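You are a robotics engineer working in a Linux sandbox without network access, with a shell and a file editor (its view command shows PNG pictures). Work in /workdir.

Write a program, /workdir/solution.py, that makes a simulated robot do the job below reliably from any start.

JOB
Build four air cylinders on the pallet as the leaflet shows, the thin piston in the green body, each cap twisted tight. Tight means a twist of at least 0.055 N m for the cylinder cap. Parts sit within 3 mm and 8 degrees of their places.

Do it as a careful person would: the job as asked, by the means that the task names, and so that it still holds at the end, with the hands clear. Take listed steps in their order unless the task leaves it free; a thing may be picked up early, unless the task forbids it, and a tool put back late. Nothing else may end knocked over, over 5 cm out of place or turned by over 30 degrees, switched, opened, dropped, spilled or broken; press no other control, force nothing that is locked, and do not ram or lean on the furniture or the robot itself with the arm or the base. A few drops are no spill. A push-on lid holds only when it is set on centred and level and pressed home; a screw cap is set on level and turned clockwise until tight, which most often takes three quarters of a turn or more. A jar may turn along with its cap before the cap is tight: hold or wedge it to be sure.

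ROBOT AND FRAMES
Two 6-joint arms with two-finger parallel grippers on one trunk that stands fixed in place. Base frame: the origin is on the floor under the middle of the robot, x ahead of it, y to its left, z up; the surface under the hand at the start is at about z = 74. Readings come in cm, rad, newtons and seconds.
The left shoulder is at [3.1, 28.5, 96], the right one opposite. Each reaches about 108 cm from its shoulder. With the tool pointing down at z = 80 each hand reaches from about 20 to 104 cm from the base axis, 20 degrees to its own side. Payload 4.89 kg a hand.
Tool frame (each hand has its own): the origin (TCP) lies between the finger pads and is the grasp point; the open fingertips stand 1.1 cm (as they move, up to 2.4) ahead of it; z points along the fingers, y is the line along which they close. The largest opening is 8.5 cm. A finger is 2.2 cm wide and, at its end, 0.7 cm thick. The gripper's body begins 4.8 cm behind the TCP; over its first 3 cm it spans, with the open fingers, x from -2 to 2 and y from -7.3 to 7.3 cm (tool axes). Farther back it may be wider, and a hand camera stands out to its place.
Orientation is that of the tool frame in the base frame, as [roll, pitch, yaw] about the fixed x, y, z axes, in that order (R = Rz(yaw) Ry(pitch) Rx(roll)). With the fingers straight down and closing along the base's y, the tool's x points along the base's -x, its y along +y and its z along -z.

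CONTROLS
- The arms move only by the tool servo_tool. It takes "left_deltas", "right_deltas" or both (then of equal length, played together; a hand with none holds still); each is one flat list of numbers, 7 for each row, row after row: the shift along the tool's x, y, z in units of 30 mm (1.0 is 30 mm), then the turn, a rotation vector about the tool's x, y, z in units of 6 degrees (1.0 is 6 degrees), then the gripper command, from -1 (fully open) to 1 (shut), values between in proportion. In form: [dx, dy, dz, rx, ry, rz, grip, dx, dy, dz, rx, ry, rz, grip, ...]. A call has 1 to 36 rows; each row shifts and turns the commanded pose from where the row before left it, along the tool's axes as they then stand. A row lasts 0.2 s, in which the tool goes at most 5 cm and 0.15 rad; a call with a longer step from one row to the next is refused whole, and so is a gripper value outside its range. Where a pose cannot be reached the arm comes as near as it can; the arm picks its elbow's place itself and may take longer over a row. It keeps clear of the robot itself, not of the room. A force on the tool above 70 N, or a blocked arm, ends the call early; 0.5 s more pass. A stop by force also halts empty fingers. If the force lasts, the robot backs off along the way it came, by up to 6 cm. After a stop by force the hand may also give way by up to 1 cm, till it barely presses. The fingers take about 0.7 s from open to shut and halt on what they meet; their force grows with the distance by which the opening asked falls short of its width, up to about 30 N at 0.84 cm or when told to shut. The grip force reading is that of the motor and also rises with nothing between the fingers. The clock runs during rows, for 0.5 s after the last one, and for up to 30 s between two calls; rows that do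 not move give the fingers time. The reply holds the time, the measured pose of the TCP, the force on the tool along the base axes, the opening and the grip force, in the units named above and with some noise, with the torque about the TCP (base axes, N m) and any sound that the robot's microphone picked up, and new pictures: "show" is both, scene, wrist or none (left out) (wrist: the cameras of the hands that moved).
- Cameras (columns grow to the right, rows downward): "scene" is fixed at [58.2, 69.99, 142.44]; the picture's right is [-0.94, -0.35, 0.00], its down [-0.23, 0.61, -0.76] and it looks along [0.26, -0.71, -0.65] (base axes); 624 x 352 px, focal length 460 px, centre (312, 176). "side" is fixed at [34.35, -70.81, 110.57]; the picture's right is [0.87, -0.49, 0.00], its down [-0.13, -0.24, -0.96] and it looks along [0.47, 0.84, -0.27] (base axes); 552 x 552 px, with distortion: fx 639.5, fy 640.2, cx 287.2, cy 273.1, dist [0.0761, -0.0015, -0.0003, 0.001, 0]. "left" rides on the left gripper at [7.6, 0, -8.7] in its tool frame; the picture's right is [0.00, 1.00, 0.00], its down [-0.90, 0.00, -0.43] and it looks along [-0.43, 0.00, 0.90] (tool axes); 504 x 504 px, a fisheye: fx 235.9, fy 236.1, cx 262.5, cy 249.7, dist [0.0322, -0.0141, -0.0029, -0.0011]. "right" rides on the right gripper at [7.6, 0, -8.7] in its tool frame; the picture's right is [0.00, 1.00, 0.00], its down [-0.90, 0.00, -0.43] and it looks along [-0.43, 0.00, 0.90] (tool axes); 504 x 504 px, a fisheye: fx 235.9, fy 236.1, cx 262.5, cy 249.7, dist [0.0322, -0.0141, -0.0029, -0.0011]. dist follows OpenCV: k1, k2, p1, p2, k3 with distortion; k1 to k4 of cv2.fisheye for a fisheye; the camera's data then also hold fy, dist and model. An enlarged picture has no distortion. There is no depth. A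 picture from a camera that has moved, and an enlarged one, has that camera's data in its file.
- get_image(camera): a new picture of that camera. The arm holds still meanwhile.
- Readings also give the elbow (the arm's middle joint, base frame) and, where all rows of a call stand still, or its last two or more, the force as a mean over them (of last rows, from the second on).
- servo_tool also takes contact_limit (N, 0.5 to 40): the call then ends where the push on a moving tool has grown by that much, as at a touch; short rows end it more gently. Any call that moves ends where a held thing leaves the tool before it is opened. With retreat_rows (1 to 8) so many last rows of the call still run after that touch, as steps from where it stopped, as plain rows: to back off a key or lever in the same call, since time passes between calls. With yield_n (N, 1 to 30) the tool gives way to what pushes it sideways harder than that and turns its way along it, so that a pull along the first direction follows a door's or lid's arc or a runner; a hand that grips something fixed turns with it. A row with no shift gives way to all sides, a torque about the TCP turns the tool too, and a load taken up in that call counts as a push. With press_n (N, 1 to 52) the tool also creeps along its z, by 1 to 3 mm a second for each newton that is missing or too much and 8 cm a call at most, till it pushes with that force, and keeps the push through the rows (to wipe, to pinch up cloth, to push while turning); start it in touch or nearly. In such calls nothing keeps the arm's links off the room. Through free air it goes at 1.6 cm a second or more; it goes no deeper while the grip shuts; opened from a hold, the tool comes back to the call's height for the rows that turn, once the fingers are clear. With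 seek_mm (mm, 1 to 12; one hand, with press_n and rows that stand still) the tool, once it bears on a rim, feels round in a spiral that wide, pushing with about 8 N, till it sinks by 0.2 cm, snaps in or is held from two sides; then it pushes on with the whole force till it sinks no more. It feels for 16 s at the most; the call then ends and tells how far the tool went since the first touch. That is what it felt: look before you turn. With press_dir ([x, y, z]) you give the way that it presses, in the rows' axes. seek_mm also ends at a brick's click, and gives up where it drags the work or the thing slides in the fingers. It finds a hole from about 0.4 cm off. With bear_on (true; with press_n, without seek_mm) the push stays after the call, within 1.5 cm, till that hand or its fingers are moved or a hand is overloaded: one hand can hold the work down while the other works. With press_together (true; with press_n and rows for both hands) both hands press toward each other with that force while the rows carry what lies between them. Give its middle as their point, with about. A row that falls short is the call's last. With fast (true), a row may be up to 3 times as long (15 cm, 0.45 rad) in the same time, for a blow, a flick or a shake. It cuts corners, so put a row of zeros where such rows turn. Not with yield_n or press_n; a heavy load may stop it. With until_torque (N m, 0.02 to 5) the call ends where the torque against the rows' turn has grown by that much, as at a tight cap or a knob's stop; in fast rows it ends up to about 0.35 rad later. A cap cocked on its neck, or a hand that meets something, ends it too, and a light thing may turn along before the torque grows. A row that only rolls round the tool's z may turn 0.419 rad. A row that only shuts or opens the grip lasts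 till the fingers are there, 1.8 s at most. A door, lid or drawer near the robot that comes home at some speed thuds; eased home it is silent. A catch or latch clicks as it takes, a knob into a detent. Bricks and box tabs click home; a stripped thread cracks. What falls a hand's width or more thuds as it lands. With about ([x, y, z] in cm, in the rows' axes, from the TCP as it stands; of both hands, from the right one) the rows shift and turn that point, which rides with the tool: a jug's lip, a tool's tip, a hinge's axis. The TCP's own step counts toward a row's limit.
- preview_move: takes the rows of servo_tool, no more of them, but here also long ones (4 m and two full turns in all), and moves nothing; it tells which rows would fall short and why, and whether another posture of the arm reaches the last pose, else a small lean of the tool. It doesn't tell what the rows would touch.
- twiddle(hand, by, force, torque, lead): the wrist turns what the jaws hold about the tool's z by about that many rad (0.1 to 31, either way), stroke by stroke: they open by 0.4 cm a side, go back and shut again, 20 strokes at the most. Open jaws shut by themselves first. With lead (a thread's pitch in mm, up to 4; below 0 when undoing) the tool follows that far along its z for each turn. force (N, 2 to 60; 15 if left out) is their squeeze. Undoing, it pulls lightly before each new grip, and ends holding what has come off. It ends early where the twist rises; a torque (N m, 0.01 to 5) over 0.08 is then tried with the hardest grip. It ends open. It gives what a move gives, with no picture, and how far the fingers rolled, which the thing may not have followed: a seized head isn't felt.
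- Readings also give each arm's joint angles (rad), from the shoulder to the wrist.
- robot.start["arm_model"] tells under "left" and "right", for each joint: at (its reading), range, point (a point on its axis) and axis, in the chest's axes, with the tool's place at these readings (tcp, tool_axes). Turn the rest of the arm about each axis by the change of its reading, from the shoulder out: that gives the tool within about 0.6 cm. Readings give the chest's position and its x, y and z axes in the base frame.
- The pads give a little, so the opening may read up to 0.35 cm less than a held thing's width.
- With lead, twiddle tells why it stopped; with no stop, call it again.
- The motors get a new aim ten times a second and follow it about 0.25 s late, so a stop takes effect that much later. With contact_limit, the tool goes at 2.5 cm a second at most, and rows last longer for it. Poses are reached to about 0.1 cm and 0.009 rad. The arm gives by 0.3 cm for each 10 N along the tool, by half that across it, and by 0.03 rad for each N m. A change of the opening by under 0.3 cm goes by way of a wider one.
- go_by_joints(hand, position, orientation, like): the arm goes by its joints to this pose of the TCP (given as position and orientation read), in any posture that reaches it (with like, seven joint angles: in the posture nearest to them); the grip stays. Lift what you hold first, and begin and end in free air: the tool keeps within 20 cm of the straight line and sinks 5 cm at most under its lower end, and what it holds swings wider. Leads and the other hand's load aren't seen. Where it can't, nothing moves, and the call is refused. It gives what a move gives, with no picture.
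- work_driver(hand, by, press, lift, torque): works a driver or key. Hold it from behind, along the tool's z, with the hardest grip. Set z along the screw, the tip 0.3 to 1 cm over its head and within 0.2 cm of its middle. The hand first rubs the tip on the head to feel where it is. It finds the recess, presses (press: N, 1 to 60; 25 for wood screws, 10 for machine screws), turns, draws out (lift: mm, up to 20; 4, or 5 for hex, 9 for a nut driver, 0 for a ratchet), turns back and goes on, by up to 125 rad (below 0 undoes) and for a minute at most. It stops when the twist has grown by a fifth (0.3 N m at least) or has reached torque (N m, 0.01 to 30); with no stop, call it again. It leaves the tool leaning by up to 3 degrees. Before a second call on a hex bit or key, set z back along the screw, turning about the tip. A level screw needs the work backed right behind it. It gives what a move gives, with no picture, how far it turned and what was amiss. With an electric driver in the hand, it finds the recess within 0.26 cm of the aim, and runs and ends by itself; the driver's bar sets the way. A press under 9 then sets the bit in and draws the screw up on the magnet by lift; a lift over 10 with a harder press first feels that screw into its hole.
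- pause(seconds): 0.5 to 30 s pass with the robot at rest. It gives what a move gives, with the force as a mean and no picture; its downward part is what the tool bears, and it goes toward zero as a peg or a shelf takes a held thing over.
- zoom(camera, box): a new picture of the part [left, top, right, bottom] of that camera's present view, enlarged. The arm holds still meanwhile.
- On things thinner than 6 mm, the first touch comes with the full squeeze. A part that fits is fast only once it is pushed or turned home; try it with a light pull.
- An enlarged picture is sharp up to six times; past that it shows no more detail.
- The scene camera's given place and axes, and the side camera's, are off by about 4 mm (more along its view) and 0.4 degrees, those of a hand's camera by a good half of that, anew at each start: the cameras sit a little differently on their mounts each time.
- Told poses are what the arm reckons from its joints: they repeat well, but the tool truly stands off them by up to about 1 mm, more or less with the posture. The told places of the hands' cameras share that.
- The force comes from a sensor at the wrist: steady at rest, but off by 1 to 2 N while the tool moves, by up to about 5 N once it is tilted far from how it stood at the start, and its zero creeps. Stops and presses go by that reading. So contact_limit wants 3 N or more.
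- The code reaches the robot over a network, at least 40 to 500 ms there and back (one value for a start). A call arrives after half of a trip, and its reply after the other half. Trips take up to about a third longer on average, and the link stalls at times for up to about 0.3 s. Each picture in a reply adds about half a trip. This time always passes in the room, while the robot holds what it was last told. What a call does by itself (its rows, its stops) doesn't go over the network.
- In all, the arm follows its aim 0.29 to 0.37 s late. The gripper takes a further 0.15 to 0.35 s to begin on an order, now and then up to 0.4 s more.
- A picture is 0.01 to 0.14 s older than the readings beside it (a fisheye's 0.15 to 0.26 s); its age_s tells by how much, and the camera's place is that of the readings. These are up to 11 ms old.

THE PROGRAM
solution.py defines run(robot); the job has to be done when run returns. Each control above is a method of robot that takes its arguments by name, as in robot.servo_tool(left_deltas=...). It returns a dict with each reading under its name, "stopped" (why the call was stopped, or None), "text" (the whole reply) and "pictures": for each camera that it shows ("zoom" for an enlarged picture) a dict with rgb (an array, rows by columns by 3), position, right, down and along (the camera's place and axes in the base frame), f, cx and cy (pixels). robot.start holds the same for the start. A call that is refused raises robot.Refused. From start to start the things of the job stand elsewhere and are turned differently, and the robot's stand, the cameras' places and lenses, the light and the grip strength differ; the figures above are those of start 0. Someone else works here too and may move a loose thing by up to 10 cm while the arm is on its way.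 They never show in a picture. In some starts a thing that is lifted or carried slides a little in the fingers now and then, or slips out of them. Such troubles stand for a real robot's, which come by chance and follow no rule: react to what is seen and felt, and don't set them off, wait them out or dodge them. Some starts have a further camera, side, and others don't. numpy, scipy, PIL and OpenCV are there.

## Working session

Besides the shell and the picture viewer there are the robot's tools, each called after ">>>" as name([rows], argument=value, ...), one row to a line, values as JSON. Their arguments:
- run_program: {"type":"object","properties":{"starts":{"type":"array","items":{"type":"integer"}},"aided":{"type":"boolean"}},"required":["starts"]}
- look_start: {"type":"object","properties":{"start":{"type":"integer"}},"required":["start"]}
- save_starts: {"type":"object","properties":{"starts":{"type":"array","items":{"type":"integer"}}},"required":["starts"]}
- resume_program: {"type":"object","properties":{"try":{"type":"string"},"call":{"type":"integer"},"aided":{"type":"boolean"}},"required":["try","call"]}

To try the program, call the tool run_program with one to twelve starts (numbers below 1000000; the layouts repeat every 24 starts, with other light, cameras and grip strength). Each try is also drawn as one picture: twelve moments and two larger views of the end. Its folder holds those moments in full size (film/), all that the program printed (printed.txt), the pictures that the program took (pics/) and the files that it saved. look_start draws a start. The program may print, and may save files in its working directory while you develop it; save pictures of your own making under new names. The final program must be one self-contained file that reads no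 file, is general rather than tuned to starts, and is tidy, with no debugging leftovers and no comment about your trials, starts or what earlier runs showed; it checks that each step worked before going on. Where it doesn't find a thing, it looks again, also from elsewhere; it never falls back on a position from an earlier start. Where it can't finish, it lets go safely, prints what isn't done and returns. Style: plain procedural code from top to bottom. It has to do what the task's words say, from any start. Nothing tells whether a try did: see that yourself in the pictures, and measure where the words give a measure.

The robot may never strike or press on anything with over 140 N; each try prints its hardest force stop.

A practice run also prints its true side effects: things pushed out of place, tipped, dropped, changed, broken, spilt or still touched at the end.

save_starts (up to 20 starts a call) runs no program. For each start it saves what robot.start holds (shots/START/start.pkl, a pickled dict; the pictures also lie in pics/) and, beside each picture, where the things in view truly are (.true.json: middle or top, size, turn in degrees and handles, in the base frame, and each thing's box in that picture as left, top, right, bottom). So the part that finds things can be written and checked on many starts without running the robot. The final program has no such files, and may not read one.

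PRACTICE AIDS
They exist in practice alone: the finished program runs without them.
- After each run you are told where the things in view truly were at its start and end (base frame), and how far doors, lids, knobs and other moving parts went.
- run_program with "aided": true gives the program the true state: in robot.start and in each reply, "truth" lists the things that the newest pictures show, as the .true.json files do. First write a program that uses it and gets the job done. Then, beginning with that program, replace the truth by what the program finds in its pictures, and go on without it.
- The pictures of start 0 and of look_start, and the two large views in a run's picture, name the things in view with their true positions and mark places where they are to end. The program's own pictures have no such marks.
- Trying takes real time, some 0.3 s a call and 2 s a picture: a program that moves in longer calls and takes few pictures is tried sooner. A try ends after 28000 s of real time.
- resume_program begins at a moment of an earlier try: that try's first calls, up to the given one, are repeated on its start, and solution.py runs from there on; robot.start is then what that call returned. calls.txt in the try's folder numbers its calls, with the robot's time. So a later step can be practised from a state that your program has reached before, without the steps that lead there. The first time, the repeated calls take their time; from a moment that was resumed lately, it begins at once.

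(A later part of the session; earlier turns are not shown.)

>>> run_program(starts=[276,277,278,279,280,281,282,283,284,285,286,287])

```text
start 276: the program ran to its end; ended at 965 s after 507 calls; force stops 0; side effects: none; picture: runs/050_start276/film.png
truly, at the start (base frame, cm): assembly pallet middle [89.9, -1.7, 76.0], turned 6.0 degrees; wide-bore cylinder body middle [78.4, -11.8, 75.2], turned 2.0 degrees; wide piston middle [70.5, 26.0, 75.0], turned 69.0 degrees; coil spring middle [79.7, 5.1, 74.7], turned 170.0 degrees; narrow-bore cylinder body middle [86.2, 19.4, 75.1], turned -113.0 degrees; thin piston middle [95.1, 27.5, 75.0], turned -5.0 degrees; coil spring middle [86.5, -24.7, 74.7], turned 92.0 degrees; wide-bore cylinder body middle [93.8, 12.7, 75.2], turned 59.0 degrees; wide piston middle [92.1, 21.1, 75.0], turned 147.0 degrees; coil spring middle [76.1, 12.9, 74.7], turned 160.0 degrees; wide-bore cylinder body middle [85.0, 12.2, 75.2], turned 10.0 degrees; wide piston middle [70.5, -8.3, 75.0], turned -50.0 degrees; coil spring middle [69.4, 5.5, 74.7], turned -126.0 degrees; cylinder cap middle [94.4, -29.4, 74.4], turned 146.0 degrees; cylinder cap middle [71.5, -30.9, 74.4], turned -79.0 degrees; cylinder cap middle [91.1, -17.1, 74.4], turned -26.0 degrees
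truly, at the end (base frame, cm): assembly pallet middle [90.2, -1.7, 76.0], turned 6.0 degrees; wide-bore cylinder body middle [87.5, -7.8, 78.7], turned -36.0 degrees; wide piston middle [92.8, 4.4, 78.8], turned -17.0 degrees; coil spring middle [94.1, -7.1, 78.9], turned 88.0 degrees; narrow-bore cylinder body middle [86.3, 3.7, 78.6], turned -151.0 degrees; thin piston middle [86.2, 3.6, 78.8], turned -109.0 degrees; coil spring middle [87.6, -7.8, 78.9], turned 56.0 degrees; wide-bore cylinder body middle [94.1, -7.1, 78.7], turned 19.0 degrees; wide piston middle [94.1, -7.2, 78.8], turned 69.0 degrees; coil spring middle [92.9, 4.3, 78.9], turned 116.0 degrees; wide-bore cylinder body middle [92.8, 4.4, 78.7], turned -37.0 degrees; wide piston middle [87.5, -7.9, 78.8], turned -81.0 degrees; coil spring middle [86.2, 3.6, 78.9], turned -161.0 degrees; cylinder cap middle [94.1, -7.1, 80.0], turned 45.0 degrees; cylinder cap middle [87.5, -7.8, 80.0], turned -141.0 degrees; cylinder cap middle [86.3, 3.7, 79.7], turned -99.0 degrees
Trouble: the orange body is not where it was.
Trouble: the cap did not come tight.
Cylinder 1 (orange body): done.
Cylinder 2 (silver body): done.
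Cylinder 3 (green body): done.
Cylinder 4 (orange body): done.

start 277: the program ran to its end; ended at 759 s after 411 calls; force stops 0; side effects: none; picture: runs/050_start277/film.png
truly, at the start (base frame, cm): assembly pallet middle [79.1, -2.9, 76.0], turned -7.0 degrees; wide-bore cylinder body middle [69.5, 11.9, 75.2], turned 118.0 degrees; wide piston middle [64.3, 3.4, 75.0], turned 88.0 degrees; coil spring middle [59.1, 22.8, 74.7], turned -25.0 degrees; narrow-bore cylinder body middle [81.1, 13.7, 75.1], turned 100.0 degrees; thin piston middle [81.2, -24.6, 75.0], turned 12.0 degrees; coil spring middle [61.8, -13.6, 74.7], turned 74.0 degrees; wide-bore cylinder body middle [61.9, -2.3, 75.2], turned -87.0 degrees; wide piston middle [72.4, 17.7, 75.0], turned 74.0 degrees; coil spring middle [68.4, -21.2, 74.7], turned -7.0 degrees; wide-bore cylinder body middle [81.9, 20.8, 75.2], turned 93.0 degrees; wide piston middle [69.9, 22.3, 75.0], turned 34.0 degrees; coil spring middle [68.0, -0.5, 74.7], turned 64.0 degrees; cylinder cap middle [78.3, -32.6, 74.4], turned -10.0 degrees; cylinder cap middle [64.2, -28.6, 74.4], turned 121.0 degrees; cylinder cap middle [81.4, -16.4, 74.4], turned -23.0 degrees
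truly, at the end (base frame, cm): assembly pallet middle [79.2, -2.8, 76.0], turned -7.0 degrees; wide-bore cylinder body middle [75.2, -8.2, 78.7], turned 81.0 degrees; wide piston middle [81.7, -9.0, 78.8], turned 48.0 degrees; coil spring middle [76.6, 3.2, 78.9], turned -86.0 degrees; narrow-bore cylinder body middle [76.6, 3.2, 78.6], turned 41.0 degrees; thin piston middle [76.6, 3.3, 78.8], turned -59.0 degrees; coil spring middle [75.2, -8.2, 78.9], turned 41.0 degrees; wide-bore cylinder body middle [81.7, -9.0, 78.7], turned -123.0 degrees; wide piston middle [75.1, -8.1, 78.8], turned 34.0 degrees; coil spring middle [81.8, -9.0, 78.9], turned -46.0 degrees; wide-bore cylinder body middle [83.1, 2.4, 78.7], turned 56.0 degrees; wide piston middle [83.1, 2.4, 78.8], turned -2.0 degrees; coil spring middle [83.0, 2.3, 78.9], turned 25.0 degrees; cylinder cap middle [81.7, -9.0, 80.0], turned 29.0 degrees; cylinder cap middle [75.2, -8.2, 80.0], turned 59.0 degrees; cylinder cap middle [83.1, 2.4, 80.0], turned -151.0 degrees
Cylinder 1 (orange body): done.
Cylinder 2 (silver body): done.
Cylinder 3 (green body): done.
Cylinder 4 (orange body): done.

start 278: the program ran to its end; ended at 6273 s after 2290 calls; force stops 0; side effects: none; picture: runs/050_start278/film.png
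truly, at the start (base frame, cm): assembly pallet middle [91.1, 2.8, 76.0], turned -3.0 degrees; wide-bore cylinder body middle [75.0, 24.6, 75.2], turned -179.0 degrees; wide piston middle [95.6, 23.0, 75.0], turned -104.0 degrees; coil spring middle [87.2, -28.9, 74.7], turned -178.0 degrees; narrow-bore cylinder body middle [89.4, 20.2, 75.1], turned -115.0 degrees; thin piston middle [81.0, 13.0, 75.0], turned 148.0 degrees; coil spring middle [78.7, -11.0, 74.7], turned -98.0 degrees; wide-bore cylinder body middle [84.2, 30.8, 75.2], turned -36.0 degrees; wide piston middle [78.8, 2.5, 75.0], turned -1.0 degrees; coil spring middle [69.2, -23.4, 74.7], turned -114.0 degrees; wide-bore cylinder body middle [95.4, 29.4, 75.2], turned 53.0 degrees; wide piston middle [73.4, 2.5, 75.0], turned -8.0 degrees; coil spring middle [84.0, -9.9, 74.7], turned -67.0 degrees; cylinder cap middle [71.7, 8.7, 74.4], turned -177.0 degrees; cylinder cap middle [84.2, -20.1, 74.4], turned 52.0 degrees; cylinder cap middle [73.9, -9.9, 74.4], turned -9.0 degrees
truly, at the end (base frame, cm): assembly pallet middle [91.1, 2.8, 76.0], turned -3.0 degrees; wide-bore cylinder body middle [71.7, 29.8, 75.2], turned -179.0 degrees; wide piston middle [95.6, 23.0, 75.0], turned -104.0 degrees; coil spring middle [87.2, -28.9, 74.7], turned -178.0 degrees; narrow-bore cylinder body middle [88.1, 8.7, 78.6], turned -115.0 degrees; thin piston middle [81.0, 13.0, 75.0], turned 148.0 degrees; coil spring middle [78.7, -11.0, 74.7], turned -98.0 degrees; wide-bore cylinder body middle [84.2, 30.8, 75.2], turned -36.0 degrees; wide piston middle [78.8, 2.5, 75.0], turned -1.0 degrees; coil spring middle [69.2, -23.4, 74.7], turned -114.0 degrees; wide-bore cylinder body middle [94.7, 8.3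, 78.7], turned 48.0 degrees; wide piston middle [73.4, 2.5, 75.0], turned -8.0 degrees; coil spring middle [84.0, -9.9, 74.7], turned -67.0 degrees; cylinder cap middle [71.7, 8.7, 74.4], turned -177.0 degrees; cylinder cap middle [84.2, -20.1, 74.4], turned 52.0 degrees; cylinder cap middle [73.9, -9.9, 74.4], turned -9.0 degrees
le: the right hand has no clear way.
Trouble: the right hand has no clear way.
Trouble: the right hand has no clear way.
Trouble: the right hand has no clear way.
Trouble: the right hand has no clear way.
Trouble: the right hand has no clear way.
Trouble: the right hand has no clear way.
Trouble: the right hand has no clear way.
Trouble: the right hand has no clear way.
Trouble: the right hand has no clear way.
Trouble: the right hand has no clear way.
Trouble: the right hand has no clear way.
Trouble: the right hand has no clear way.
Trouble: the right hand has no clear way.
Trouble: the right hand has no clear way.
Trouble: the right hand has no clear way.
Trouble: the right hand has no clear way.
Trouble: the right hand has no clear way.
Trouble: the right hand has no clear way.
Trouble: the right hand has no clear way.
Trouble: the right hand has no clear way.
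Trouble: the right hand has no clear way.
Trouble: the right hand has no clear way.
Trouble: the right hand has no clear way.
Trouble: the right hand has no clear way.
Trouble: the right hand has no clear way.
Trouble: the right hand has no clear way.
Trouble: the right hand has no clear way.
Trouble: the right hand has no clear way.
Trouble: the right hand has no clear way.
Trouble: the right hand has no clear way.
Trouble: the right hand has no clear way.
Trouble: the right hand has no clear way.
Trouble: the right hand has no clear way.
Trouble: the right hand has no clear way.
Trouble: the right hand has no clear way.
Trouble: the right hand has no clear way.
Trouble: the right hand has no clear way.
Trouble: the right hand has no clear way.
Trouble: the right hand has no clear way.
Trouble: the right hand has no clear way.
Trouble: the right hand has no clear way.
Trouble: the right hand has no clear way.
Trouble: the right hand has no clear way.
Trouble: the right hand has no clear way.
Trouble: the right hand has no clear way.
Trouble: the right hand has no clear way.
Trouble: the right hand has no clear way.
Trouble: the right hand has no clear way.
Trouble: the right hand has no clear way.
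Trouble: the right hand has no clear way.
Trouble: the right hand has no clear way.
Cylinder 1 (orange body): not done: wide piston, spring, cap, tightening.
Cylinder 2 (silver body): not done: silver body, wide piston, spring, cap, tightening.
Cylinder 3 (green body): not done: thin piston, spring, cap, tightening.
Cylinder 4 (orange body): not done: orange body, wide piston, spring, cap, tightening.

start 279: the program ran to its end; ended at 774 s after 405 calls; force stops 0; side effects: none; picture: runs/050_start279/film.png
truly, at the start (base frame, cm): assembly pallet middle [85.3, 9.5, 76.0], turned -10.0 degrees; wide-bore cylinder body middle [69.0, 5.1, 75.2], turned -59.0 degrees; wide piston middle [84.7, 34.6, 75.0], turned 100.0 degrees; coil spring middle [66.2, 10.9, 74.7], turned 87.0 degrees; narrow-bore cylinder body middle [79.2, 31.3, 75.1], turned -127.0 degrees; thin piston middle [69.8, 18.3, 75.0], turned 36.0 degrees; coil spring middle [81.3, -12.6, 74.7], turned -8.0 degrees; wide-bore cylinder body middle [68.3, 28.3, 75.2], turned 105.0 degrees; wide piston middle [71.7, 22.4, 75.0], turned 57.0 degrees; coil spring middle [79.3, 23.3, 74.7], turned 48.0 degrees; wide-bore cylinder body middle [86.2, 28.3, 75.2], turned -11.0 degrees; wide piston middle [72.3, 35.5, 75.0], turned 48.0 degrees; coil spring middle [87.0, -10.6, 74.7], turned 123.0 degrees; cylinder cap middle [70.2, -6.9, 74.4], turned 29.0 degrees; cylinder cap middle [80.6, -5.4, 74.4], turned -143.0 degrees; cylinder cap middle [80.4, -21.9, 74.4], turned 101.0 degrees
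truly, at the end (base frame, cm): assembly pallet middle [85.4, 9.5, 76.0], turned -11.0 degrees; wide-bore cylinder body middle [81.0, 4.4, 78.7], turned -97.0 degrees; wide piston middle [81.1, 4.4, 78.8], turned 69.0 degrees; coil spring middle [89.6, 14.6, 78.9], turned 63.0 degrees; narrow-bore cylinder body middle [83.2, 15.7, 78.6], turned -162.0 degrees; thin piston middle [83.2, 15.7, 78.8], turned -34.0 degrees; coil spring middle [87.6, 3.2, 78.9], turned -38.0 degrees; wide-bore cylinder body middle [87.5, 3.3, 78.7], turned 75.0 degrees; wide piston middle [87.5, 3.3, 78.8], turned 18.0 degrees; coil spring middle [83.2, 15.7, 78.9], turned 21.0 degrees; wide-bore cylinder body middle [89.7, 14.5, 78.7], turned -29.0 degrees; wide piston middle [89.6, 14.6, 78.8], turned -13.0 degrees; coil spring middle [81.1, 4.3, 78.9], turned 86.0 degrees; cylinder cap middle [89.7, 14.5, 80.0], turned -40.0 degrees; cylinder cap middle [83.2, 15.7, 79.7], turned 136.0 degrees; cylinder cap middle [87.5, 3.3, 80.0], turned 150.0 degrees
Cylinder 1 (orange body): done.
Cylinder 2 (silver body): done.
Cylinder 3 (green body): done.
Cylinder 4 (orange body): done.

start 280: the program ran to its end; ended at 751 s after 417 calls; force stops 0; side effects: none; picture: runs/050_start280/film.png
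truly, at the start (base frame, cm): assembly pallet middle [89.0, 4.3, 76.0], turned -10.0 degrees; wide-bore cylinder body middle [76.5, 12.2, 75.2], turned 4.0 degrees; wide piston middle [79.8, 20.5, 75.0], turned 75.0 degrees; coil spring middle [82.7, -9.4, 74.7], turned -96.0 degrees; narrow-bore cylinder body middle [88.9, 31.6, 75.1], turned -12.0 degrees; thin piston middle [71.9, -10.0, 75.0], turned -126.0 degrees; coil spring middle [79.2, -8.7, 74.7], turned -133.0 degrees; wide-bore cylinder body middle [80.9, 25.8, 75.2], turned 18.0 degrees; wide piston middle [73.4, 19.8, 75.0], turned -141.0 degrees; coil spring middle [70.5, 4.4, 74.7], turned -162.0 degrees; wide-bore cylinder body middle [92.5, 24.4, 75.2], turned 127.0 degrees; wide piston middle [85.1, 17.7, 75.0], turned 90.0 degrees; coil spring middle [80.7, -21.6, 74.7], turned -75.0 degrees; cylinder cap middle [77.1, 3.7, 74.4], turned -98.0 degrees; cylinder cap middle [90.3, -17.4, 74.4], turned 173.0 degrees; cylinder cap middle [99.5, -25.0, 74.4], turned -165.0 degrees
truly, at the end (base frame, cm): assembly pallet middle [89.1, 4.3, 76.0], turned -11.0 degrees; wide-bore cylinder body middle [84.8, -0.8, 78.7], turned -38.0 degrees; wide piston middle [93.4, 9.4, 78.8], turned 51.0 degrees; coil spring middle [84.8, -0.7, 78.9], turned -145.0 degrees; narrow-bore cylinder body middle [86.9, 10.6, 78.6], turned -104.0 degrees; thin piston middle [86.9, 10.6, 78.8], turned -164.0 degrees; coil spring middle [93.4, 9.3, 78.9], turned -137.0 degrees; wide-bore cylinder body middle [91.2, -2.0, 78.7], turned -66.0 degrees; wide piston middle [84.8, -0.7, 78.8], turned 170.0 degrees; coil spring middle [86.9, 10.7, 78.9], turned 156.0 degrees; wide-bore cylinder body middle [93.4, 9.4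, 78.7], turned 103.0 degrees; wide piston middle [91.3, -2.0, 78.8], turned 90.0 degrees; coil spring middle [91.4, -2.1, 78.9], turned -103.0 degrees; cylinder cap middle [86.9, 10.6, 79.7], turned -162.0 degrees; cylinder cap middle [84.8, -0.8, 80.0], turned 102.0 degrees; cylinder cap middle [91.2, -2.0, 80.0], turned 123.0 degrees
Cylinder 1 (orange body): done.
Cylinder 2 (silver body): done.
Cylinder 3 (green body): done.
Cylinder 4 (orange body): done.

start 281: the program ran to its end; ended at 828 s after 411 calls; force stops 0; side effects: none; picture: runs/050_start281/film.png
truly, at the start (base frame, cm): assembly pallet middle [88.5, 13.0, 76.0], turned 0.0 degrees; wide-bore cylinder body middle [77.9, 37.3, 75.2], turned -65.0 degrees; wide piston middle [76.3, 16.7, 75.0], turned -100.0 degrees; coil spring middle [85.9, 32.8, 74.7], turned 58.0 degrees; narrow-bore cylinder body middle [103.4, 41.7, 75.1], turned 54.0 degrees; thin piston middle [77.0, 9.6, 75.0], turned 4.0 degrees; coil spring middle [74.2, 28.1, 74.7], turned 90.0 degrees; wide-bore cylinder body middle [88.7, 27.4, 75.2], turned 69.0 degrees; wide piston middle [70.2, 24.4, 75.0], turned -113.0 degrees; coil spring middle [75.9, -6.0, 74.7], turned 171.0 degrees; wide-bore cylinder body middle [79.6, 27.4, 75.2], turned -83.0 degrees; wide piston middle [75.1, 4.9, 75.0], turned 105.0 degrees; coil spring middle [73.6, -12.2, 74.7], turned 133.0 degrees; cylinder cap middle [76.7, -0.8, 74.4], turned -114.0 degrees; cylinder cap middle [80.4, -11.3, 74.4], turned -5.0 degrees; cylinder cap middle [84.9, -4.4, 74.4], turned -57.0 degrees
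truly, at the end (base frame, cm): assembly pallet middle [88.6, 13.0, 76.0], turned 0.0 degrees; wide-bore cylinder body middle [91.9, 18.7, 78.7], turned -117.0 degrees; wide piston middle [91.9, 7.2, 78.8], turned -141.0 degrees; coil spring middle [91.9, 18.6, 78.9], turned 4.0 degrees; narrow-bore cylinder body middle [85.3, 18.7, 78.6], turned -11.0 degrees; thin piston middle [85.3, 18.7, 78.8], turned -35.0 degrees; coil spring middle [85.3, 18.6, 78.9], turned 55.0 degrees; wide-bore cylinder body middle [91.8, 7.2, 78.7], turned 72.0 degrees; wide piston middle [91.9, 18.7, 78.8], turned -159.0 degrees; coil spring middle [92.0, 7.3, 78.9], turned 87.0 degrees; wide-bore cylinder body middle [85.2, 7.2, 78.7], turned -121.0 degrees; wide piston middle [85.2, 7.2, 78.8], turned 69.0 degrees; coil spring middle [85.3, 7.2, 78.9], turned 93.0 degrees; cylinder cap middle [91.9, 18.7, 80.0], turned 168.0 degrees; cylinder cap middle [85.2, 7.2, 80.0], turned -28.0 degrees; cylinder cap middle [85.3, 18.7, 79.7], turned -117.0 degrees
Cylinder 1 (orange body): done.
Cylinder 2 (silver body): done.
Cylinder 3 (green body): done.
Cylinder 4 (orange body): done.

start 282: the program ran to its end; ended at 800 s after 430 calls; force stops 0; side effects: none; picture: runs/050_start282/film.png
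truly, at the start (base frame, cm): assembly pallet middle [88.0, 1.9, 76.0], turned 4.0 degrees; wide-bore cylinder body middle [107.2, 20.6, 75.2], turned 70.0 degrees; wide piston middle [78.1, 10.0, 75.0], turned 125.0 degrees; coil spring middle [92.1, -32.2, 74.7], turned -10.0 degrees; narrow-bore cylinder body middle [73.3, 25.0, 75.1], turned -159.0 degrees; thin piston middle [86.0, -11.8, 75.0], turned 43.0 degrees; coil spring middle [83.7, 22.0, 74.7], turned -88.0 degrees; wide-bore cylinder body middle [88.7, 19.0, 75.2], turned -166.0 degrees; wide piston middle [73.6, 4.1, 75.0], turned 109.0 degrees; coil spring middle [90.1, -15.9, 74.7], turned -91.0 degrees; wide-bore cylinder body middle [82.3, 17.1, 75.2], turned -173.0 degrees; wide piston middle [69.4, 7.8, 75.0], turned 139.0 degrees; coil spring middle [71.3, -20.2, 74.7], turned 50.0 degrees; cylinder cap middle [88.2, -21.6, 74.4], turned -170.0 degrees; cylinder cap middle [81.7, -21.7, 74.4], turned -2.0 degrees; cylinder cap middle [76.3, -28.7, 74.4], turned -125.0 degrees
truly, at the end (base frame, cm): assembly pallet middle [88.1, 1.9, 76.0], turned 4.0 degrees; wide-bore cylinder body middle [85.2, -4.2, 78.7], turned 63.0 degrees; wide piston middle [90.9, 7.8, 78.8], turned 83.0 degrees; coil spring middle [85.3, -4.2, 78.9], turned -71.0 degrees; narrow-bore cylinder body middle [84.3, 7.3, 78.6], turned 163.0 degrees; thin piston middle [84.3, 7.4, 78.8], turned -27.0 degrees; wide-bore cylinder body middle [91.8, -3.7, 78.7], turned 123.0 degrees; wide piston middle [85.2, -4.2, 78.8], turned 72.0 degrees; coil spring middle [84.4, 7.3, 78.9], turned -120.0 degrees; wide-bore cylinder body middle [91.0, 7.8, 78.7], turned 131.0 degrees; wide piston middle [91.7, -3.7, 78.8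], turned 141.0 degrees; coil spring middle [91.7, -3.7, 78.9], turned 44.0 degrees; cylinder cap middle [84.3, 7.3, 79.7], turned 147.0 degrees; cylinder cap middle [91.8, -3.7, 80.0], turned -29.0 degrees; cylinder cap middle [85.2, -4.2, 80.0], turned -177.0 degrees; cylinder cap middle [91.0, 7.8, 80.0], turned -13.0 degrees
Cylinder 1 (orange body): done.
Cylinder 2 (silver body): done.
Cylinder 3 (green body): done.
Cylinder 4 (orange body): done.

start 283: the program ran to its end; ended at 906 s after 422 calls; force stops 0; side effects: none; picture: runs/050_start283/film.png
truly, at the start (base frame, cm): assembly pallet middle [89.8, 10.5, 76.0], turned -8.0 degrees; wide-bore cylinder body middle [72.0, -4.4, 75.2], turned -50.0 degrees; wide piston middle [74.8, 19.3, 75.0], turned -149.0 degrees; coil spring middle [74.6, -19.3, 74.7], turned -172.0 degrees; narrow-bore cylinder body middle [81.7, 37.5, 75.1], turned 113.0 degrees; thin piston middle [90.6, -9.6, 75.0], turned -180.0 degrees; coil spring middle [79.3, 18.0, 74.7], turned 148.0 degrees; wide-bore cylinder body middle [94.0, 25.1, 75.2], turned -122.0 degrees; wide piston middle [81.7, 27.3, 75.0], turned -159.0 degrees; coil spring middle [95.8, -5.3, 74.7], turned 17.0 degrees; wide-bore cylinder body middle [67.9, 23.7, 75.2], turned 116.0 degrees; wide piston middle [78.0, -3.7, 75.0], turned 169.0 degrees; coil spring middle [80.4, -21.3, 74.7], turned -81.0 degrees; cylinder cap middle [80.1, -12.3, 74.4], turned 69.0 degrees; cylinder cap middle [77.8, 8.3, 74.4], turned 92.0 degrees; cylinder cap middle [86.8, -16.3, 74.4], turned 13.0 degrees
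truly, at the end (base frame, cm): assembly pallet middle [90.3, 10.5, 76.0], turned -9.0 degrees; wide-bore cylinder body middle [86.2, 5.4, 78.7], turned -82.0 degrees; wide piston middle [86.1, 5.4, 78.8], turned -177.0 degrees; coil spring middle [86.1, 5.4, 78.9], turned -175.0 degrees; narrow-bore cylinder body middle [87.9, 16.6, 78.6], turned 14.0 degrees; thin piston middle [88.0, 16.6, 78.8], turned 150.0 degrees; coil spring middle [88.0, 16.5, 78.9], turned 110.0 degrees; wide-bore cylinder body middle [92.6, 4.3, 78.7], turned -140.0 degrees; wide piston middle [94.3, 15.6, 78.8], turned 179.0 degrees; coil spring middle [94.4, 15.7, 78.9], turned -14.0 degrees; wide-bore cylinder body middle [94.4, 15.6, 78.7], turned 83.0 degrees; wide piston middle [92.6, 4.3, 78.8], turned 153.0 degrees; coil spring middle [92.6, 4.4, 78.9], turned 2.0 degrees; cylinder cap middle [94.4, 15.6, 80.0], turned 0.0 degrees; cylinder cap middle [87.9, 16.6, 79.7], turned 28.0 degrees; cylinder cap middle [86.2, 5.4, 80.0], turned -16.0 degrees
Cylinder 1 (orange body): done.
Cylinder 2 (silver body): done.
Cylinder 3 (green body): done.
Cylinder 4 (orange body): done.

start 284: the program ran to its end; ended at 1287 s after 590 calls; force stops 0; side effects: none; picture: runs/050_start284/film.png
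truly, at the start (base frame, cm): assembly pallet middle [90.6, 2.5, 76.0], turned -2.0 degrees; wide-bore cylinder body middle [86.1, -20.2, 75.2], turned -116.0 degrees; wide piston middle [72.9, 2.1, 75.0], turned -7.0 degrees; coil spring middle [75.2, -25.1, 74.7], turned -90.0 degrees; narrow-bore cylinder body middle [94.8, 23.2, 75.1], turned 17.0 degrees; thin piston middle [89.2, 25.7, 75.0], turned 34.0 degrees; coil spring middle [88.7, -13.1, 74.7], turned 109.0 degrees; wide-bore cylinder body middle [72.6, -7.1, 75.2], turned 104.0 degrees; wide piston middle [72.7, 21.4, 75.0], turned 107.0 degrees; coil spring middle [67.2, -12.6, 74.7], turned 100.0 degrees; wide-bore cylinder body middle [78.3, 19.3, 75.2], turned 179.0 degrees; wide piston middle [81.2, 26.3, 75.0], turned -4.0 degrees; coil spring middle [92.1, -21.4, 74.7], turned -4.0 degrees; cylinder cap middle [75.3, -17.3, 74.4], turned 141.0 degrees; cylinder cap middle [73.6, 11.9, 74.4], turned 40.0 degrees; cylinder cap middle [81.9, -10.3, 74.4], turned 6.0 degrees
truly, at the end (base frame, cm): assembly pallet middle [90.9, 2.5, 76.0], turned -3.0 degrees; wide-bore cylinder body middle [87.3, -3.1, 78.7], turned -139.0 degrees; wide piston middle [93.9, -3.6, 78.8], turned -51.0 degrees; coil spring middle [93.9, -3.6, 78.9], turned -142.0 degrees; narrow-bore cylinder body middle [87.8, 8.4, 78.6], turned -27.0 degrees; thin piston middle [87.8, 8.4, 78.8], turned -9.0 degrees; coil spring middle [94.4, 8.0, 78.9], turned 50.0 degrees; wide-bore cylinder body middle [93.9, -3.5, 78.7], turned 48.0 degrees; wide piston middle [87.3, -3.1, 78.8], turned 86.0 degrees; coil spring middle [87.8, 8.4, 78.9], turned 56.0 degrees; wide-bore cylinder body middle [94.4, 8.1, 78.7], turned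 98.0 degrees; wide piston middle [94.4, 8.1, 78.8], turned -80.0 degrees; coil spring middle [87.2, -3.0, 78.9], turned -30.0 degrees; cylinder cap middle [94.4, 8.1, 80.0], turned 35.0 degrees; cylinder cap middle [87.8, 8.4, 79.7], turned -30.0 degrees; cylinder cap middle [87.3, -3.1, 80.0], turned -46.0 degrees
Trouble: the cap is not where it was.
Trouble: the cap did not come tight.
Trouble: the cap is not where it was.
Trouble: the cap is not where it was.
Trouble: the cap did not come tight.
Cylinder 1 (orange body): done.
Cylinder 2 (silver body): done.
Cylinder 3 (green body): done.
Cylinder 4 (orange body): done.

start 285: the program ran to its end; ended at 802 s after 456 calls; force stops 0; side effects: none; picture: runs/050_start285/film.png
truly, at the start (base frame, cm): assembly pallet middle [90.1, 13.1, 76.0], turned 4.0 degrees; wide-bore cylinder body middle [77.1, 30.7, 75.2], turned 81.0 degrees; wide piston middle [71.5, 41.6, 75.0], turned -8.0 degrees; coil spring middle [79.0, 35.8, 74.7], turned 158.0 degrees; narrow-bore cylinder body middle [90.6, 35.0, 75.1], turned -92.0 degrees; thin piston middle [95.4, 35.7, 75.0], turned -126.0 degrees; coil spring middle [83.3, -6.0, 74.7], turned 33.0 degrees; wide-bore cylinder body middle [78.8, 4.0, 75.2], turned 23.0 degrees; wide piston middle [84.9, 29.9, 75.0], turned 101.0 degrees; coil spring middle [75.5, 20.8, 74.7], turned 55.0 degrees; wide-bore cylinder body middle [68.8, 31.5, 75.2], turned -166.0 degrees; wide piston middle [94.9, -4.0, 75.0], turned 54.0 degrees; coil spring middle [79.3, 11.7, 74.7], turned -139.0 degrees; cylinder cap middle [72.6, 14.0, 74.4], turned -41.0 degrees; cylinder cap middle [71.2, -18.1, 74.4], turned -44.0 degrees; cylinder cap middle [92.8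, -15.3, 74.4], turned -17.0 degrees
truly, at the end (base frame, cm): assembly pallet middle [90.2, 13.0, 76.0], turned 4.0 degrees; wide-bore cylinder body middle [87.2, 7.0, 78.7], turned 27.0 degrees; wide piston middle [93.0, 19.0, 78.8], turned -87.0 degrees; coil spring middle [93.0, 19.1, 78.9], turned 137.0 degrees; narrow-bore cylinder body middle [86.4, 18.5, 78.6], turned -129.0 degrees; thin piston middle [86.4, 18.4, 78.8], turned -162.0 degrees; coil spring middle [87.3, 7.0, 78.9], turned -10.0 degrees; wide-bore cylinder body middle [93.8, 7.6, 78.7], turned -8.0 degrees; wide piston middle [93.9, 7.6, 78.8], turned 78.0 degrees; coil spring middle [86.4, 18.4, 78.9], turned 18.0 degrees; wide-bore cylinder body middle [93.0, 19.0, 78.7], turned 138.0 degrees; wide piston middle [87.2, 7.1, 78.8], turned -5.0 degrees; coil spring middle [93.9, 7.5, 78.9], turned -172.0 degrees; cylinder cap middle [93.0, 19.0, 80.0], turned -89.0 degrees; cylinder cap middle [87.2, 7.0, 80.0], turned -113.0 degrees; cylinder cap middle [93.8, 7.6, 80.0], turned -94.0 degrees
Trouble: the orange body is not where it was.
Cylinder 1 (orange body): done.
Cylinder 2 (silver body): done.
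Cylinder 3 (green body): done.
Cylinder 4 (orange body): done.

start 286: the program ran to its end; ended at 1080 s after 478 calls; force stops 0; side effects: none; picture: runs/050_start286/film.png
truly, at the start (base frame, cm): assembly pallet middle [85.9, 2.6, 76.0], turned -3.0 degrees; wide-bore cylinder body middle [72.5, 23.8, 75.2], turned 70.0 degrees; wide piston middle [91.5, 22.1, 75.0], turned 137.0 degrees; coil spring middle [67.4, 28.1, 74.7], turned 88.0 degrees; narrow-bore cylinder body middle [66.7, 16.1, 75.1], turned -2.0 degrees; thin piston middle [87.5, 15.0, 75.0], turned -48.0 degrees; coil spring middle [90.9, -27.2, 74.7], turned -155.0 degrees; wide-bore cylinder body middle [80.5, 16.9, 75.2], turned -114.0 degrees; wide piston middle [68.9, 8.7, 75.0], turned 99.0 degrees; coil spring middle [75.0, 3.6, 74.7], turned -76.0 degrees; wide-bore cylinder body middle [81.6, 29.1, 75.2], turned 97.0 degrees; wide piston middle [89.6, -11.8, 75.0], turned -20.0 degrees; coil spring middle [71.3, 0.4, 74.7], turned -112.0 degrees; cylinder cap middle [80.3, -24.5, 74.4], turned 178.0 degrees; cylinder cap middle [69.8, -5.4, 74.4], turned -93.0 degrees; cylinder cap middle [84.3, -17.3, 74.4], turned -155.0 degrees
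truly, at the end (base frame, cm): assembly pallet middle [86.0, 2.6, 76.0], turned -4.0 degrees; wide-bore cylinder body middle [82.3, -3.0, 78.7], turned 32.0 degrees; wide piston middle [89.6, 8.1, 78.8], turned -147.0 degrees; coil spring middle [83.0, 8.6, 78.9], turned 41.0 degrees; narrow-bore cylinder body middle [83.0, 8.5, 78.6], turned -47.0 degrees; coil spring middle [88.9, -3.4, 78.9], turned 162.0 degrees; wide-bore cylinder body middle [88.9, -3.4, 78.7], turned -128.0 degrees; wide piston middle [82.3, -3.0, 78.8], turned 78.0 degrees; coil spring middle [89.4, 8.2, 78.9], turned -115.0 degrees; wide-bore cylinder body middle [89.6, 8.1, 78.7], turned 23.0 degrees; wide piston middle [88.8, -3.4, 78.8], turned -46.0 degrees; coil spring middle [82.3, -3.0, 78.9], turned -148.0 degrees; cylinder cap middle [88.9, -3.4, 80.0], turned -147.0 degrees; cylinder cap middle [83.0, 8.5, 79.7], turned -164.0 degrees; cylinder cap middle [89.6, 8.1, 80.0], turned 162.0 degrees; cylinder cap middle [82.3, -3.0, 80.0], turned -22.0 degrees
Trouble: the orange body is not where it was.
Trouble: the left hand did not arrive (stopped in row 10 (left hand): the held thing left the tool; the commanded pose is now the measured one).
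Cylinder 1 (orange body): done.
Cylinder 2 (silver body): done.
Cylinder 3 (green body): done.
Cylinder 4 (orange body): done.

start 287: the program ran to its end; ended at 781 s after 418 calls; force stops 0; side effects: none; picture: runs/050_start287/film.png
truly, at the start (base frame, cm): assembly pallet middle [87.7, 1.4, 76.0], turned 90.0 degrees; wide-bore cylinder body middle [70.9, -1.5, 75.2], turned -56.0 degrees; wide piston middle [91.6, 23.4, 75.0], turned -14.0 degrees; coil spring middle [78.3, 10.1, 74.7], turned 158.0 degrees; narrow-bore cylinder body middle [85.1, 13.8, 75.1], turned 114.0 degrees; thin piston middle [74.8, 5.2, 75.0], turned -43.0 degrees; coil spring middle [68.2, -8.0, 74.7], turned 153.0 degrees; wide-bore cylinder body middle [78.1, 26.6, 75.2], turned 136.0 degrees; wide piston middle [74.1, -8.0, 75.0], turned -29.0 degrees; coil spring middle [83.5, -15.0, 74.7], turned 3.0 degrees; wide-bore cylinder body middle [97.8, 25.1, 75.2], turned 166.0 degrees; wide piston middle [73.7, -24.4, 75.0], turned 9.0 degrees; coil spring middle [88.8, -18.1, 74.7], turned -172.0 degrees; cylinder cap middle [89.5, -12.6, 74.4], turned -43.0 degrees; cylinder cap middle [72.9, -19.1, 74.4], turned -152.0 degrees; cylinder cap middle [92.3, -25.1, 74.4], turned 112.0 degrees
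truly, at the end (base frame, cm): assembly pallet middle [87.8, 1.4, 76.0], turned 90.0 degrees; wide-bore cylinder body middle [93.5, -1.9, 78.7], turned -52.0 degrees; wide piston middle [93.5, 4.8, 78.8], turned -40.0 degrees; coil spring middle [93.5, 4.8, 78.9], turned 163.0 degrees; narrow-bore cylinder body middle [82.0, -1.9, 78.6], turned 54.0 degrees; thin piston middle [81.9, -1.9, 78.8], turned -62.0 degrees; coil spring middle [82.1, 4.6, 78.9], turned 105.0 degrees; wide-bore cylinder body middle [93.5, 4.8, 78.7], turned 54.0 degrees; wide piston middle [82.0, 4.7, 78.8], turned -80.0 degrees; coil spring middle [93.6, -1.9, 78.9], turned -32.0 degrees; wide-bore cylinder body middle [82.0, 4.7, 78.7], turned 112.0 degrees; wide piston middle [93.5, -1.9, 78.8], turned -38.0 degrees; coil spring middle [81.9, -1.9, 78.9], turned 165.0 degrees; cylinder cap middle [93.5, 4.8, 80.0], turned -75.0 degrees; cylinder cap middle [82.0, 4.7, 80.0], turned 87.0 degrees; cylinder cap middle [93.5, -1.9, 80.0], turned 100.0 degrees
Cylinder 1 (orange body): done.
Cylinder 2 (silver body): done.
Cylinder 3 (green body): done.
Cylinder 4 (orange body): done.
```

View /workdir/runs/050_start278/film.png

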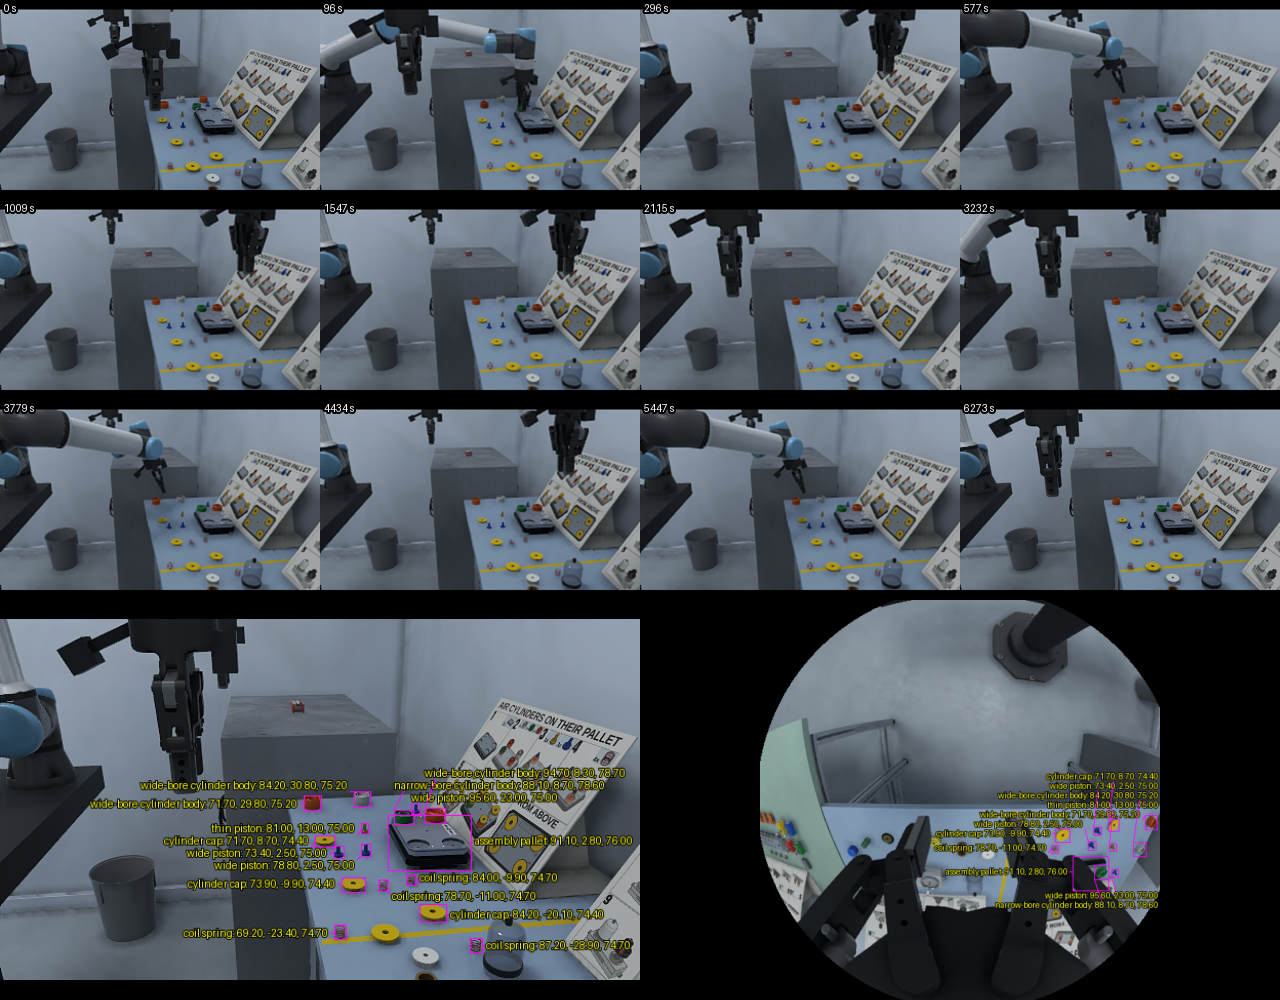

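```bash
cd /workdir && uniq -c runs/050_start278/printed.txt | head -30; ls runs/050_start278 | head; ls runs/050_start278/pics | wc -l; sed -n 1,175p runs/050_start278/calls.txt | cut -c1-170
```

```text
      1 Trouble: the orange body is not where it was.
    111 Trouble: the right hand has no clear way.
      1 Cylinder 1 (orange body): not done: wide piston, spring, cap, tightening.
      1 Cylinder 2 (silver body): not done: silver body, wide piston, spring, cap, tightening.
      1 Cylinder 3 (green body): not done: thin piston, spring, cap, tightening.
      1 Cylinder 4 (orange body): not done: orange body, wide piston, spring, cap, tightening.
calls.txt
film
film.png
pics
printed.txt
solution.py
2056
1 0.1 s get_image
2 0.5 s get_image
3 2.8 s servo_tool
4 5.1 s servo_tool
5 5.3 s zoom
6 7.5 s servo_tool
7 7.7 s zoom
8 10.8 s servo_tool
9 13.2 s servo_tool
10 15.4 s servo_tool
11 15.7 s zoom
12 17.9 s servo_tool
13 18.1 s zoom
14 21.0 s servo_tool
15 23.7 s servo_tool
16 27.4 s servo_tool
17 27.6 s zoom
18 27.9 s zoom
19 31.3 s servo_tool
20 31.5 s zoom
21 31.8 s zoom
22 36.1 s servo_tool
23 38.6 s servo_tool
24 42.9 s servo_tool
25 43.1 s zoom
26 43.4 s zoom
27 46.5 s servo_tool
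28 46.8 s zoom
29 47.1 s zoom
30 68.3 s servo_tool
31 70.6 s servo_tool
32 75.4 s servo_tool
33 75.7 s zoom
34 77.5 s servo_tool
35 77.7 s zoom
36 80.4 s servo_tool
37 82.7 s servo_tool
38 84.3 s servo_tool
39 87.0 s servo_tool
40 87.2 s zoom
41 89.0 s servo_tool
42 89.2 s zoom
43 91.5 s servo_tool
44 93.8 s servo_tool
45 96.4 s servo_tool
46 98.5 s servo_tool
47 100.3 s servo_tool
48 100.5 s zoom
49 104.5 s servo_tool
50 108.2 s servo_tool
51 108.5 s zoom
52 110.2 s servo_tool
53 110.4 s zoom
54 113.2 s servo_tool
55 115.4 s servo_tool
56 117.1 s servo_tool
57 120.4 s servo_tool
58 120.6 s zoom
59 122.4 s servo_tool
60 122.6 s zoom
61 125.0 s servo_tool
62 127.9 s servo_tool
63 129.9 s servo_tool
64 131.8 s servo_tool
65 132.0 s zoom
66 134.9 s servo_tool
67 138.6 s servo_tool
68 138.8 s zoom
69 140.6 s servo_tool
70 142.6 s servo_tool
71 144.9 s servo_tool
72 148.1 s servo_tool
73 148.4 s zoom
74 148.7 s zoom
75 152.1 s servo_tool
76 152.4 s zoom
77 152.7 s zoom
78 157.1 s servo_tool
79 161.3 s servo_tool
80 161.6 s zoom
81 161.9 s zoom
82 165.1 s servo_tool
83 165.3 s zoom
84 165.7 s zoom
85 185.1 s servo_tool
86 190.8 s servo_tool
87 191.1 s zoom
88 193.3 s servo_tool
89 194.8 s servo_tool
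90 200.6 s servo_tool
91 204.3 s servo_tool
92 204.5 s zoom
93 204.9 s zoom
94 208.2 s servo_tool
95 208.6 s zoom
96 208.9 s zoom
97 213.3 s servo_tool
98 215.5 s servo_tool
99 219.8 s servo_tool
100 220.0 s zoom
101 220.3 s zoom
102 223.4 s servo_tool
103 223.7 s zoom
104 224.0 s zoom
105 240.1 s servo_tool
106 245.8 s servo_tool
107 246.0 s zoom
108 248.3 s servo_tool
109 249.8 s servo_tool
110 255.7 s servo_tool
111 259.4 s servo_tool
112 259.6 s zoom
113 259.9 s zoom
114 263.1 s servo_tool
115 263.3 s zoom
116 263.7 s zoom
117 268.0 s servo_tool
118 270.2 s servo_tool
119 274.5 s servo_tool
120 274.7 s zoom
121 275.0 s zoom
122 278.3 s servo_tool
123 278.5 s zoom
124 278.9 s zoom
125 295.6 s servo_tool
126 301.3 s servo_tool
127 301.5 s zoom
128 304.0 s servo_tool
129 305.4 s servo_tool
130 311.2 s servo_tool
131 314.9 s servo_tool
132 315.1 s zoom
133 315.4 s zoom
134 318.6 s servo_tool
135 318.8 s zoom
136 319.1 s zoom
137 323.5 s servo_tool
138 325.5 s servo_tool
139 329.8 s servo_tool
140 330.1 s zoom
141 330.4 s zoom
142 333.6 s servo_tool
143 333.8 s zoom
144 334.2 s zoom
145 348.6 s servo_tool
146 354.2 s servo_tool
147 354.5 s zoom
148 356.9 s servo_tool
149 358.4 s servo_tool
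150 364.2 s servo_tool
151 367.9 s servo_tool
152 368.1 s zoom
153 368.4 s zoom
154 371.6 s servo_tool
155 371.8 s zoom
156 372.2 s zoom
157 376.5 s servo_tool
158 378.7 s servo_tool
159 383.0 s servo_tool
160 383.2 s zoom
161 383.6 s zoom
162 386.8 s servo_tool
163 387.1 s zoom
164 387.4 s zoom
165 404.4 s servo_tool
166 410.1 s servo_tool
167 410.4 s zoom
168 412.9 s servo_tool
169 414.3 s servo_tool
170 420.1 s servo_tool
171 423.9 s servo_tool
172 424.1 s zoom
173 424.4 s zoom
174 427.8 s servo_tool
175 428.0 s zoom
```

```bash
cd /workdir && cp -r dev dev_bak6 && ls dev; cat dev/mk2.sh; grep -n "def travel" -A22 dev/p*.py; grep -n "def examine" -A20 dev/p*.py; grep -n "def viewpoints" -A22 dev/p*.py; cat dev/ed.py
```

```text
X.npy
c1.py
c2.py
cache_10.pkl
cache_11.pkl
cache_2.pkl
cache_24.pkl
cache_25.pkl
cache_27.pkl
cache_28.pkl
cache_29.pkl
cache_31.pkl
cache_32.pkl
cache_33.pkl
cache_6.pkl
capstat.py
dbg.py
e1.py
e10.py
e11.py
e12.py
e13.py
e14.py
e15.py
e16.py
e17.py
e18.py
e19.py
e2.py
e20.py
e21.py
e22.py
e23.py
e24.py
e25.py
e26.py
e27.py
e3.py
e4.py
e5.py
e6.py
e7.py
e8.py
e9.py
ed.py
f1.py
f2.py
final.py
final_v1.txt
final_v2.txt
final_v3.txt
fingcal.pkl
lib0.py
mk.sh
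mk2.sh
o1.py
off.py
p0_head.py
p1_vision.py
p2_models.py
p3_motion.py
p4_survey.py
p5_plan.py
p6_steps.py
p7_run.py
rollcal.pkl
rollcal_t.pkl
show.py
stats.py
t1.py
t10.py
t11.py
t12.py
t13.py
t14.py
t15.py
t16.py
t17.py
t18.py
t19.py
t2.py
t20.py
t21.py
t22.py
t23.py
t24.py
t25.py
t26.py
t27.py
t28.py
t29.py
t3.py
t30.py
t31.py
t32.py
t33.py
t34.py
t35.py
t36.py
t37.py
t38.py
t39.py
t4.py
t40.py
t41.py
t42.py
t5.py
t6.py
t7.py
t8.py
t9.py
unused.py
vis0.py
x.py
#!/bin/bash
cat /workdir/dev/p[0-9]_*.py /workdir/dev/dbg.py "$@" > /workdir/solution.py
dev/p5_plan.py:223:def travel(hand, position, axes):
dev/p5_plan.py-224-    """Go to a pose by the first way that leaves room enough; where the best one is tight, slowly and feeling."""
dev/p5_plan.py-225-    start, gap, posts = state["aim"][hand], float(reading(hand, "finger_gap")), obstacles()
dev/p5_plan.py-226-    spheres = hand_spheres(gap) + [(0, 0, tip_depth(gap), gap / 2)] * bool(state["held"])
dev/p5_plan.py-227-    at_start, at_goal = room(hand, [start, (position, axes)], spheres, posts)
dev/p5_plan.py-228-    best = (-np.inf, None)
dev/p5_plan.py-229-    for poses in ways(start, (position, axes)):
dev/p5_plan.py-230-        least = room(hand, poses, spheres, posts).min()
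dev/p5_plan.py-231-        if least > best[0] + 0.1:
dev/p5_plan.py-232-            best = (least, poses)
dev/p5_plan.py-233-        if least > min(at_start, at_goal, 1.0) - 0.1:
dev/p5_plan.py-234-            break
dev/p5_plan.py-235-    note("  travel", hand, position.round(1), np.array([best[0], at_start, at_goal]).round(1)) if best[0] < 0.4 else None
dev/p5_plan.py-236-    if best[0] < min(at_start - 0.3, LEAST_ROOM):
dev/p5_plan.py-237-        raise Trouble(f"the {hand} hand has no clear way")
dev/p5_plan.py-238-    glide(hand, best[1], **({"contact_limit": 10} if best[0] < 0.1 else {}))
dev/p5_plan.py-239-
dev/p5_plan.py-240-
dev/p5_plan.py-241-def park(hand):
dev/p5_plan.py-242-    travel(hand, np.array([52, 36 * SIDES[hand], 104.0]), tool_axes(0, 0))
dev/p5_plan.py-243-
dev/p5_plan.py-244-
dev/p5_plan.py-245-def use(hand):
dev/p6_steps.py:56:def examine(kind, place):
dev/p6_steps.py-57-    """Look from several sides for a part that lies near a place in any way, and add it to the known ones."""
dev/p6_steps.py-58-    views = []
dev/p6_steps.py-59-    for hand, pose in viewpoints(place):
dev/p6_steps.py-60-        use(hand)
dev/p6_steps.py-61-        set_gap(hand, 2.3)
dev/p6_steps.py-62-        travel(hand, *pose)
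dev/p6_steps.py-63-        views.append(look(hand, place + UP, 6.5))
dev/p6_steps.py-64-    note("", [save({**v, "kind": kind, "place": place}, "stray") and 0 for v in views] and "", end="")
dev/p6_steps.py-65-    part = find_fallen(views, kind, place) if views else None
dev/p6_steps.py-66-    if part:
dev/p6_steps.py-67-        state["parts"].append(part)
dev/p6_steps.py-68-    return part
dev/p6_steps.py-69-
dev/p6_steps.py-70-
dev/p6_steps.py-71-def has_dropped_in(pocket):
dev/p6_steps.py-72-    """If a part of the kind that a pocket needs next is missing, look whether it has dropped into its place there."""
dev/p6_steps.py-73-    layer = len(pocket["contents"])
dev/p6_steps.py-74-    if layer == 4 or not missing(pocket["wanted"][layer]):
dev/p6_steps.py-75-        return False
dev/p6_steps.py-76-    if is_seated(hover(mouth_of(pocket), 8.5), pocket, layer):
dev/p5_plan.py:186:def viewpoints(place):
dev/p5_plan.py-187-    """Up to three poses, each with its hand, that show a place from different sides, past fingers and other things."""
dev/p5_plan.py-188-    target, posts, options, chosen = place + 0.8 * UP, obstacles(), [], []
dev/p5_plan.py-189-    for yaw, tilt, aside, distance in product(range(-90, 91, 30), (-30, -5, 20), (-0.45, 0, 0.45), (19, 26)):
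dev/p5_plan.py-190-        axes = tool_axes(yaw, tilt)
dev/p5_plan.py-191-        sight = axes @ unit(np.array([-0.15, aside, 1]))
dev/p5_plan.py-192-        clear = np.minimum(clearance(target - np.outer(np.arange(1, 7), sight), 0, posts), 2).mean()
dev/p5_plan.py-193-        options.append((1.5 * clear - 0.003 * abs(yaw) - 0.05 * distance - 2 * abs(sight[2] + 0.9), sight,
dev/p5_plan.py-194-                        (target - distance * sight - axes @ CAMERA_PLACE, axes)))
dev/p5_plan.py-195-    rooms = {hand: room(hand, [pose for _, _, pose in options], hand_spheres(2.3), posts) for hand in SIDES}
dev/p5_plan.py-196-    options = [(merit + 0.3 * (hand == state["hand"]), sight, hand, pose)
dev/p5_plan.py-197-               for hand in SIDES for (merit, sight, pose), left in zip(options, rooms[hand]) if left > 1]
dev/p5_plan.py-198-    for _ in range(3 * bool(options)):
dev/p5_plan.py-199-        chosen.append(max(options, key=lambda o: o[0] + sum(
dev/p5_plan.py-200-            3 * min(np.linalg.norm(o[1] - c[1]), 0.6) + 0.3 * (o[2] == c[2]) for c in chosen)))
dev/p5_plan.py-201-    return [(hand, pose) for _, _, hand, pose in chosen]
dev/p5_plan.py-202-
dev/p5_plan.py-203-
dev/p5_plan.py-204-def plan_hover(point, gap, sweep=0):
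dev/p5_plan.py-205-    """The best way to stand over a point and to turn there by sweep: (room, yaw, hand, tilt)."""
dev/p5_plan.py-206-    plans = [(*best_yaw(hand, point, tilt, gap, sweep), hand, tilt) for hand in SIDES for tilt in range(0, 36, 5)]
dev/p5_plan.py-207-    return max(plans, key=lambda p: p[0] - 0.03 * p[3] + 0.2 * (p[2] == state["hand"]))
dev/p5_plan.py-208-
def sub(f,a,b,n=1):
    s=open(f).read(); assert a in s,(f,a); open(f,'w').write(s.replace(a,b,n))
def between(f,start,end,new):
    s=open(f).read(); i=s.index(start); j=s.index(end,i) if end else len(s); open(f,'w').write(s[:i]+new+s[j:])
```

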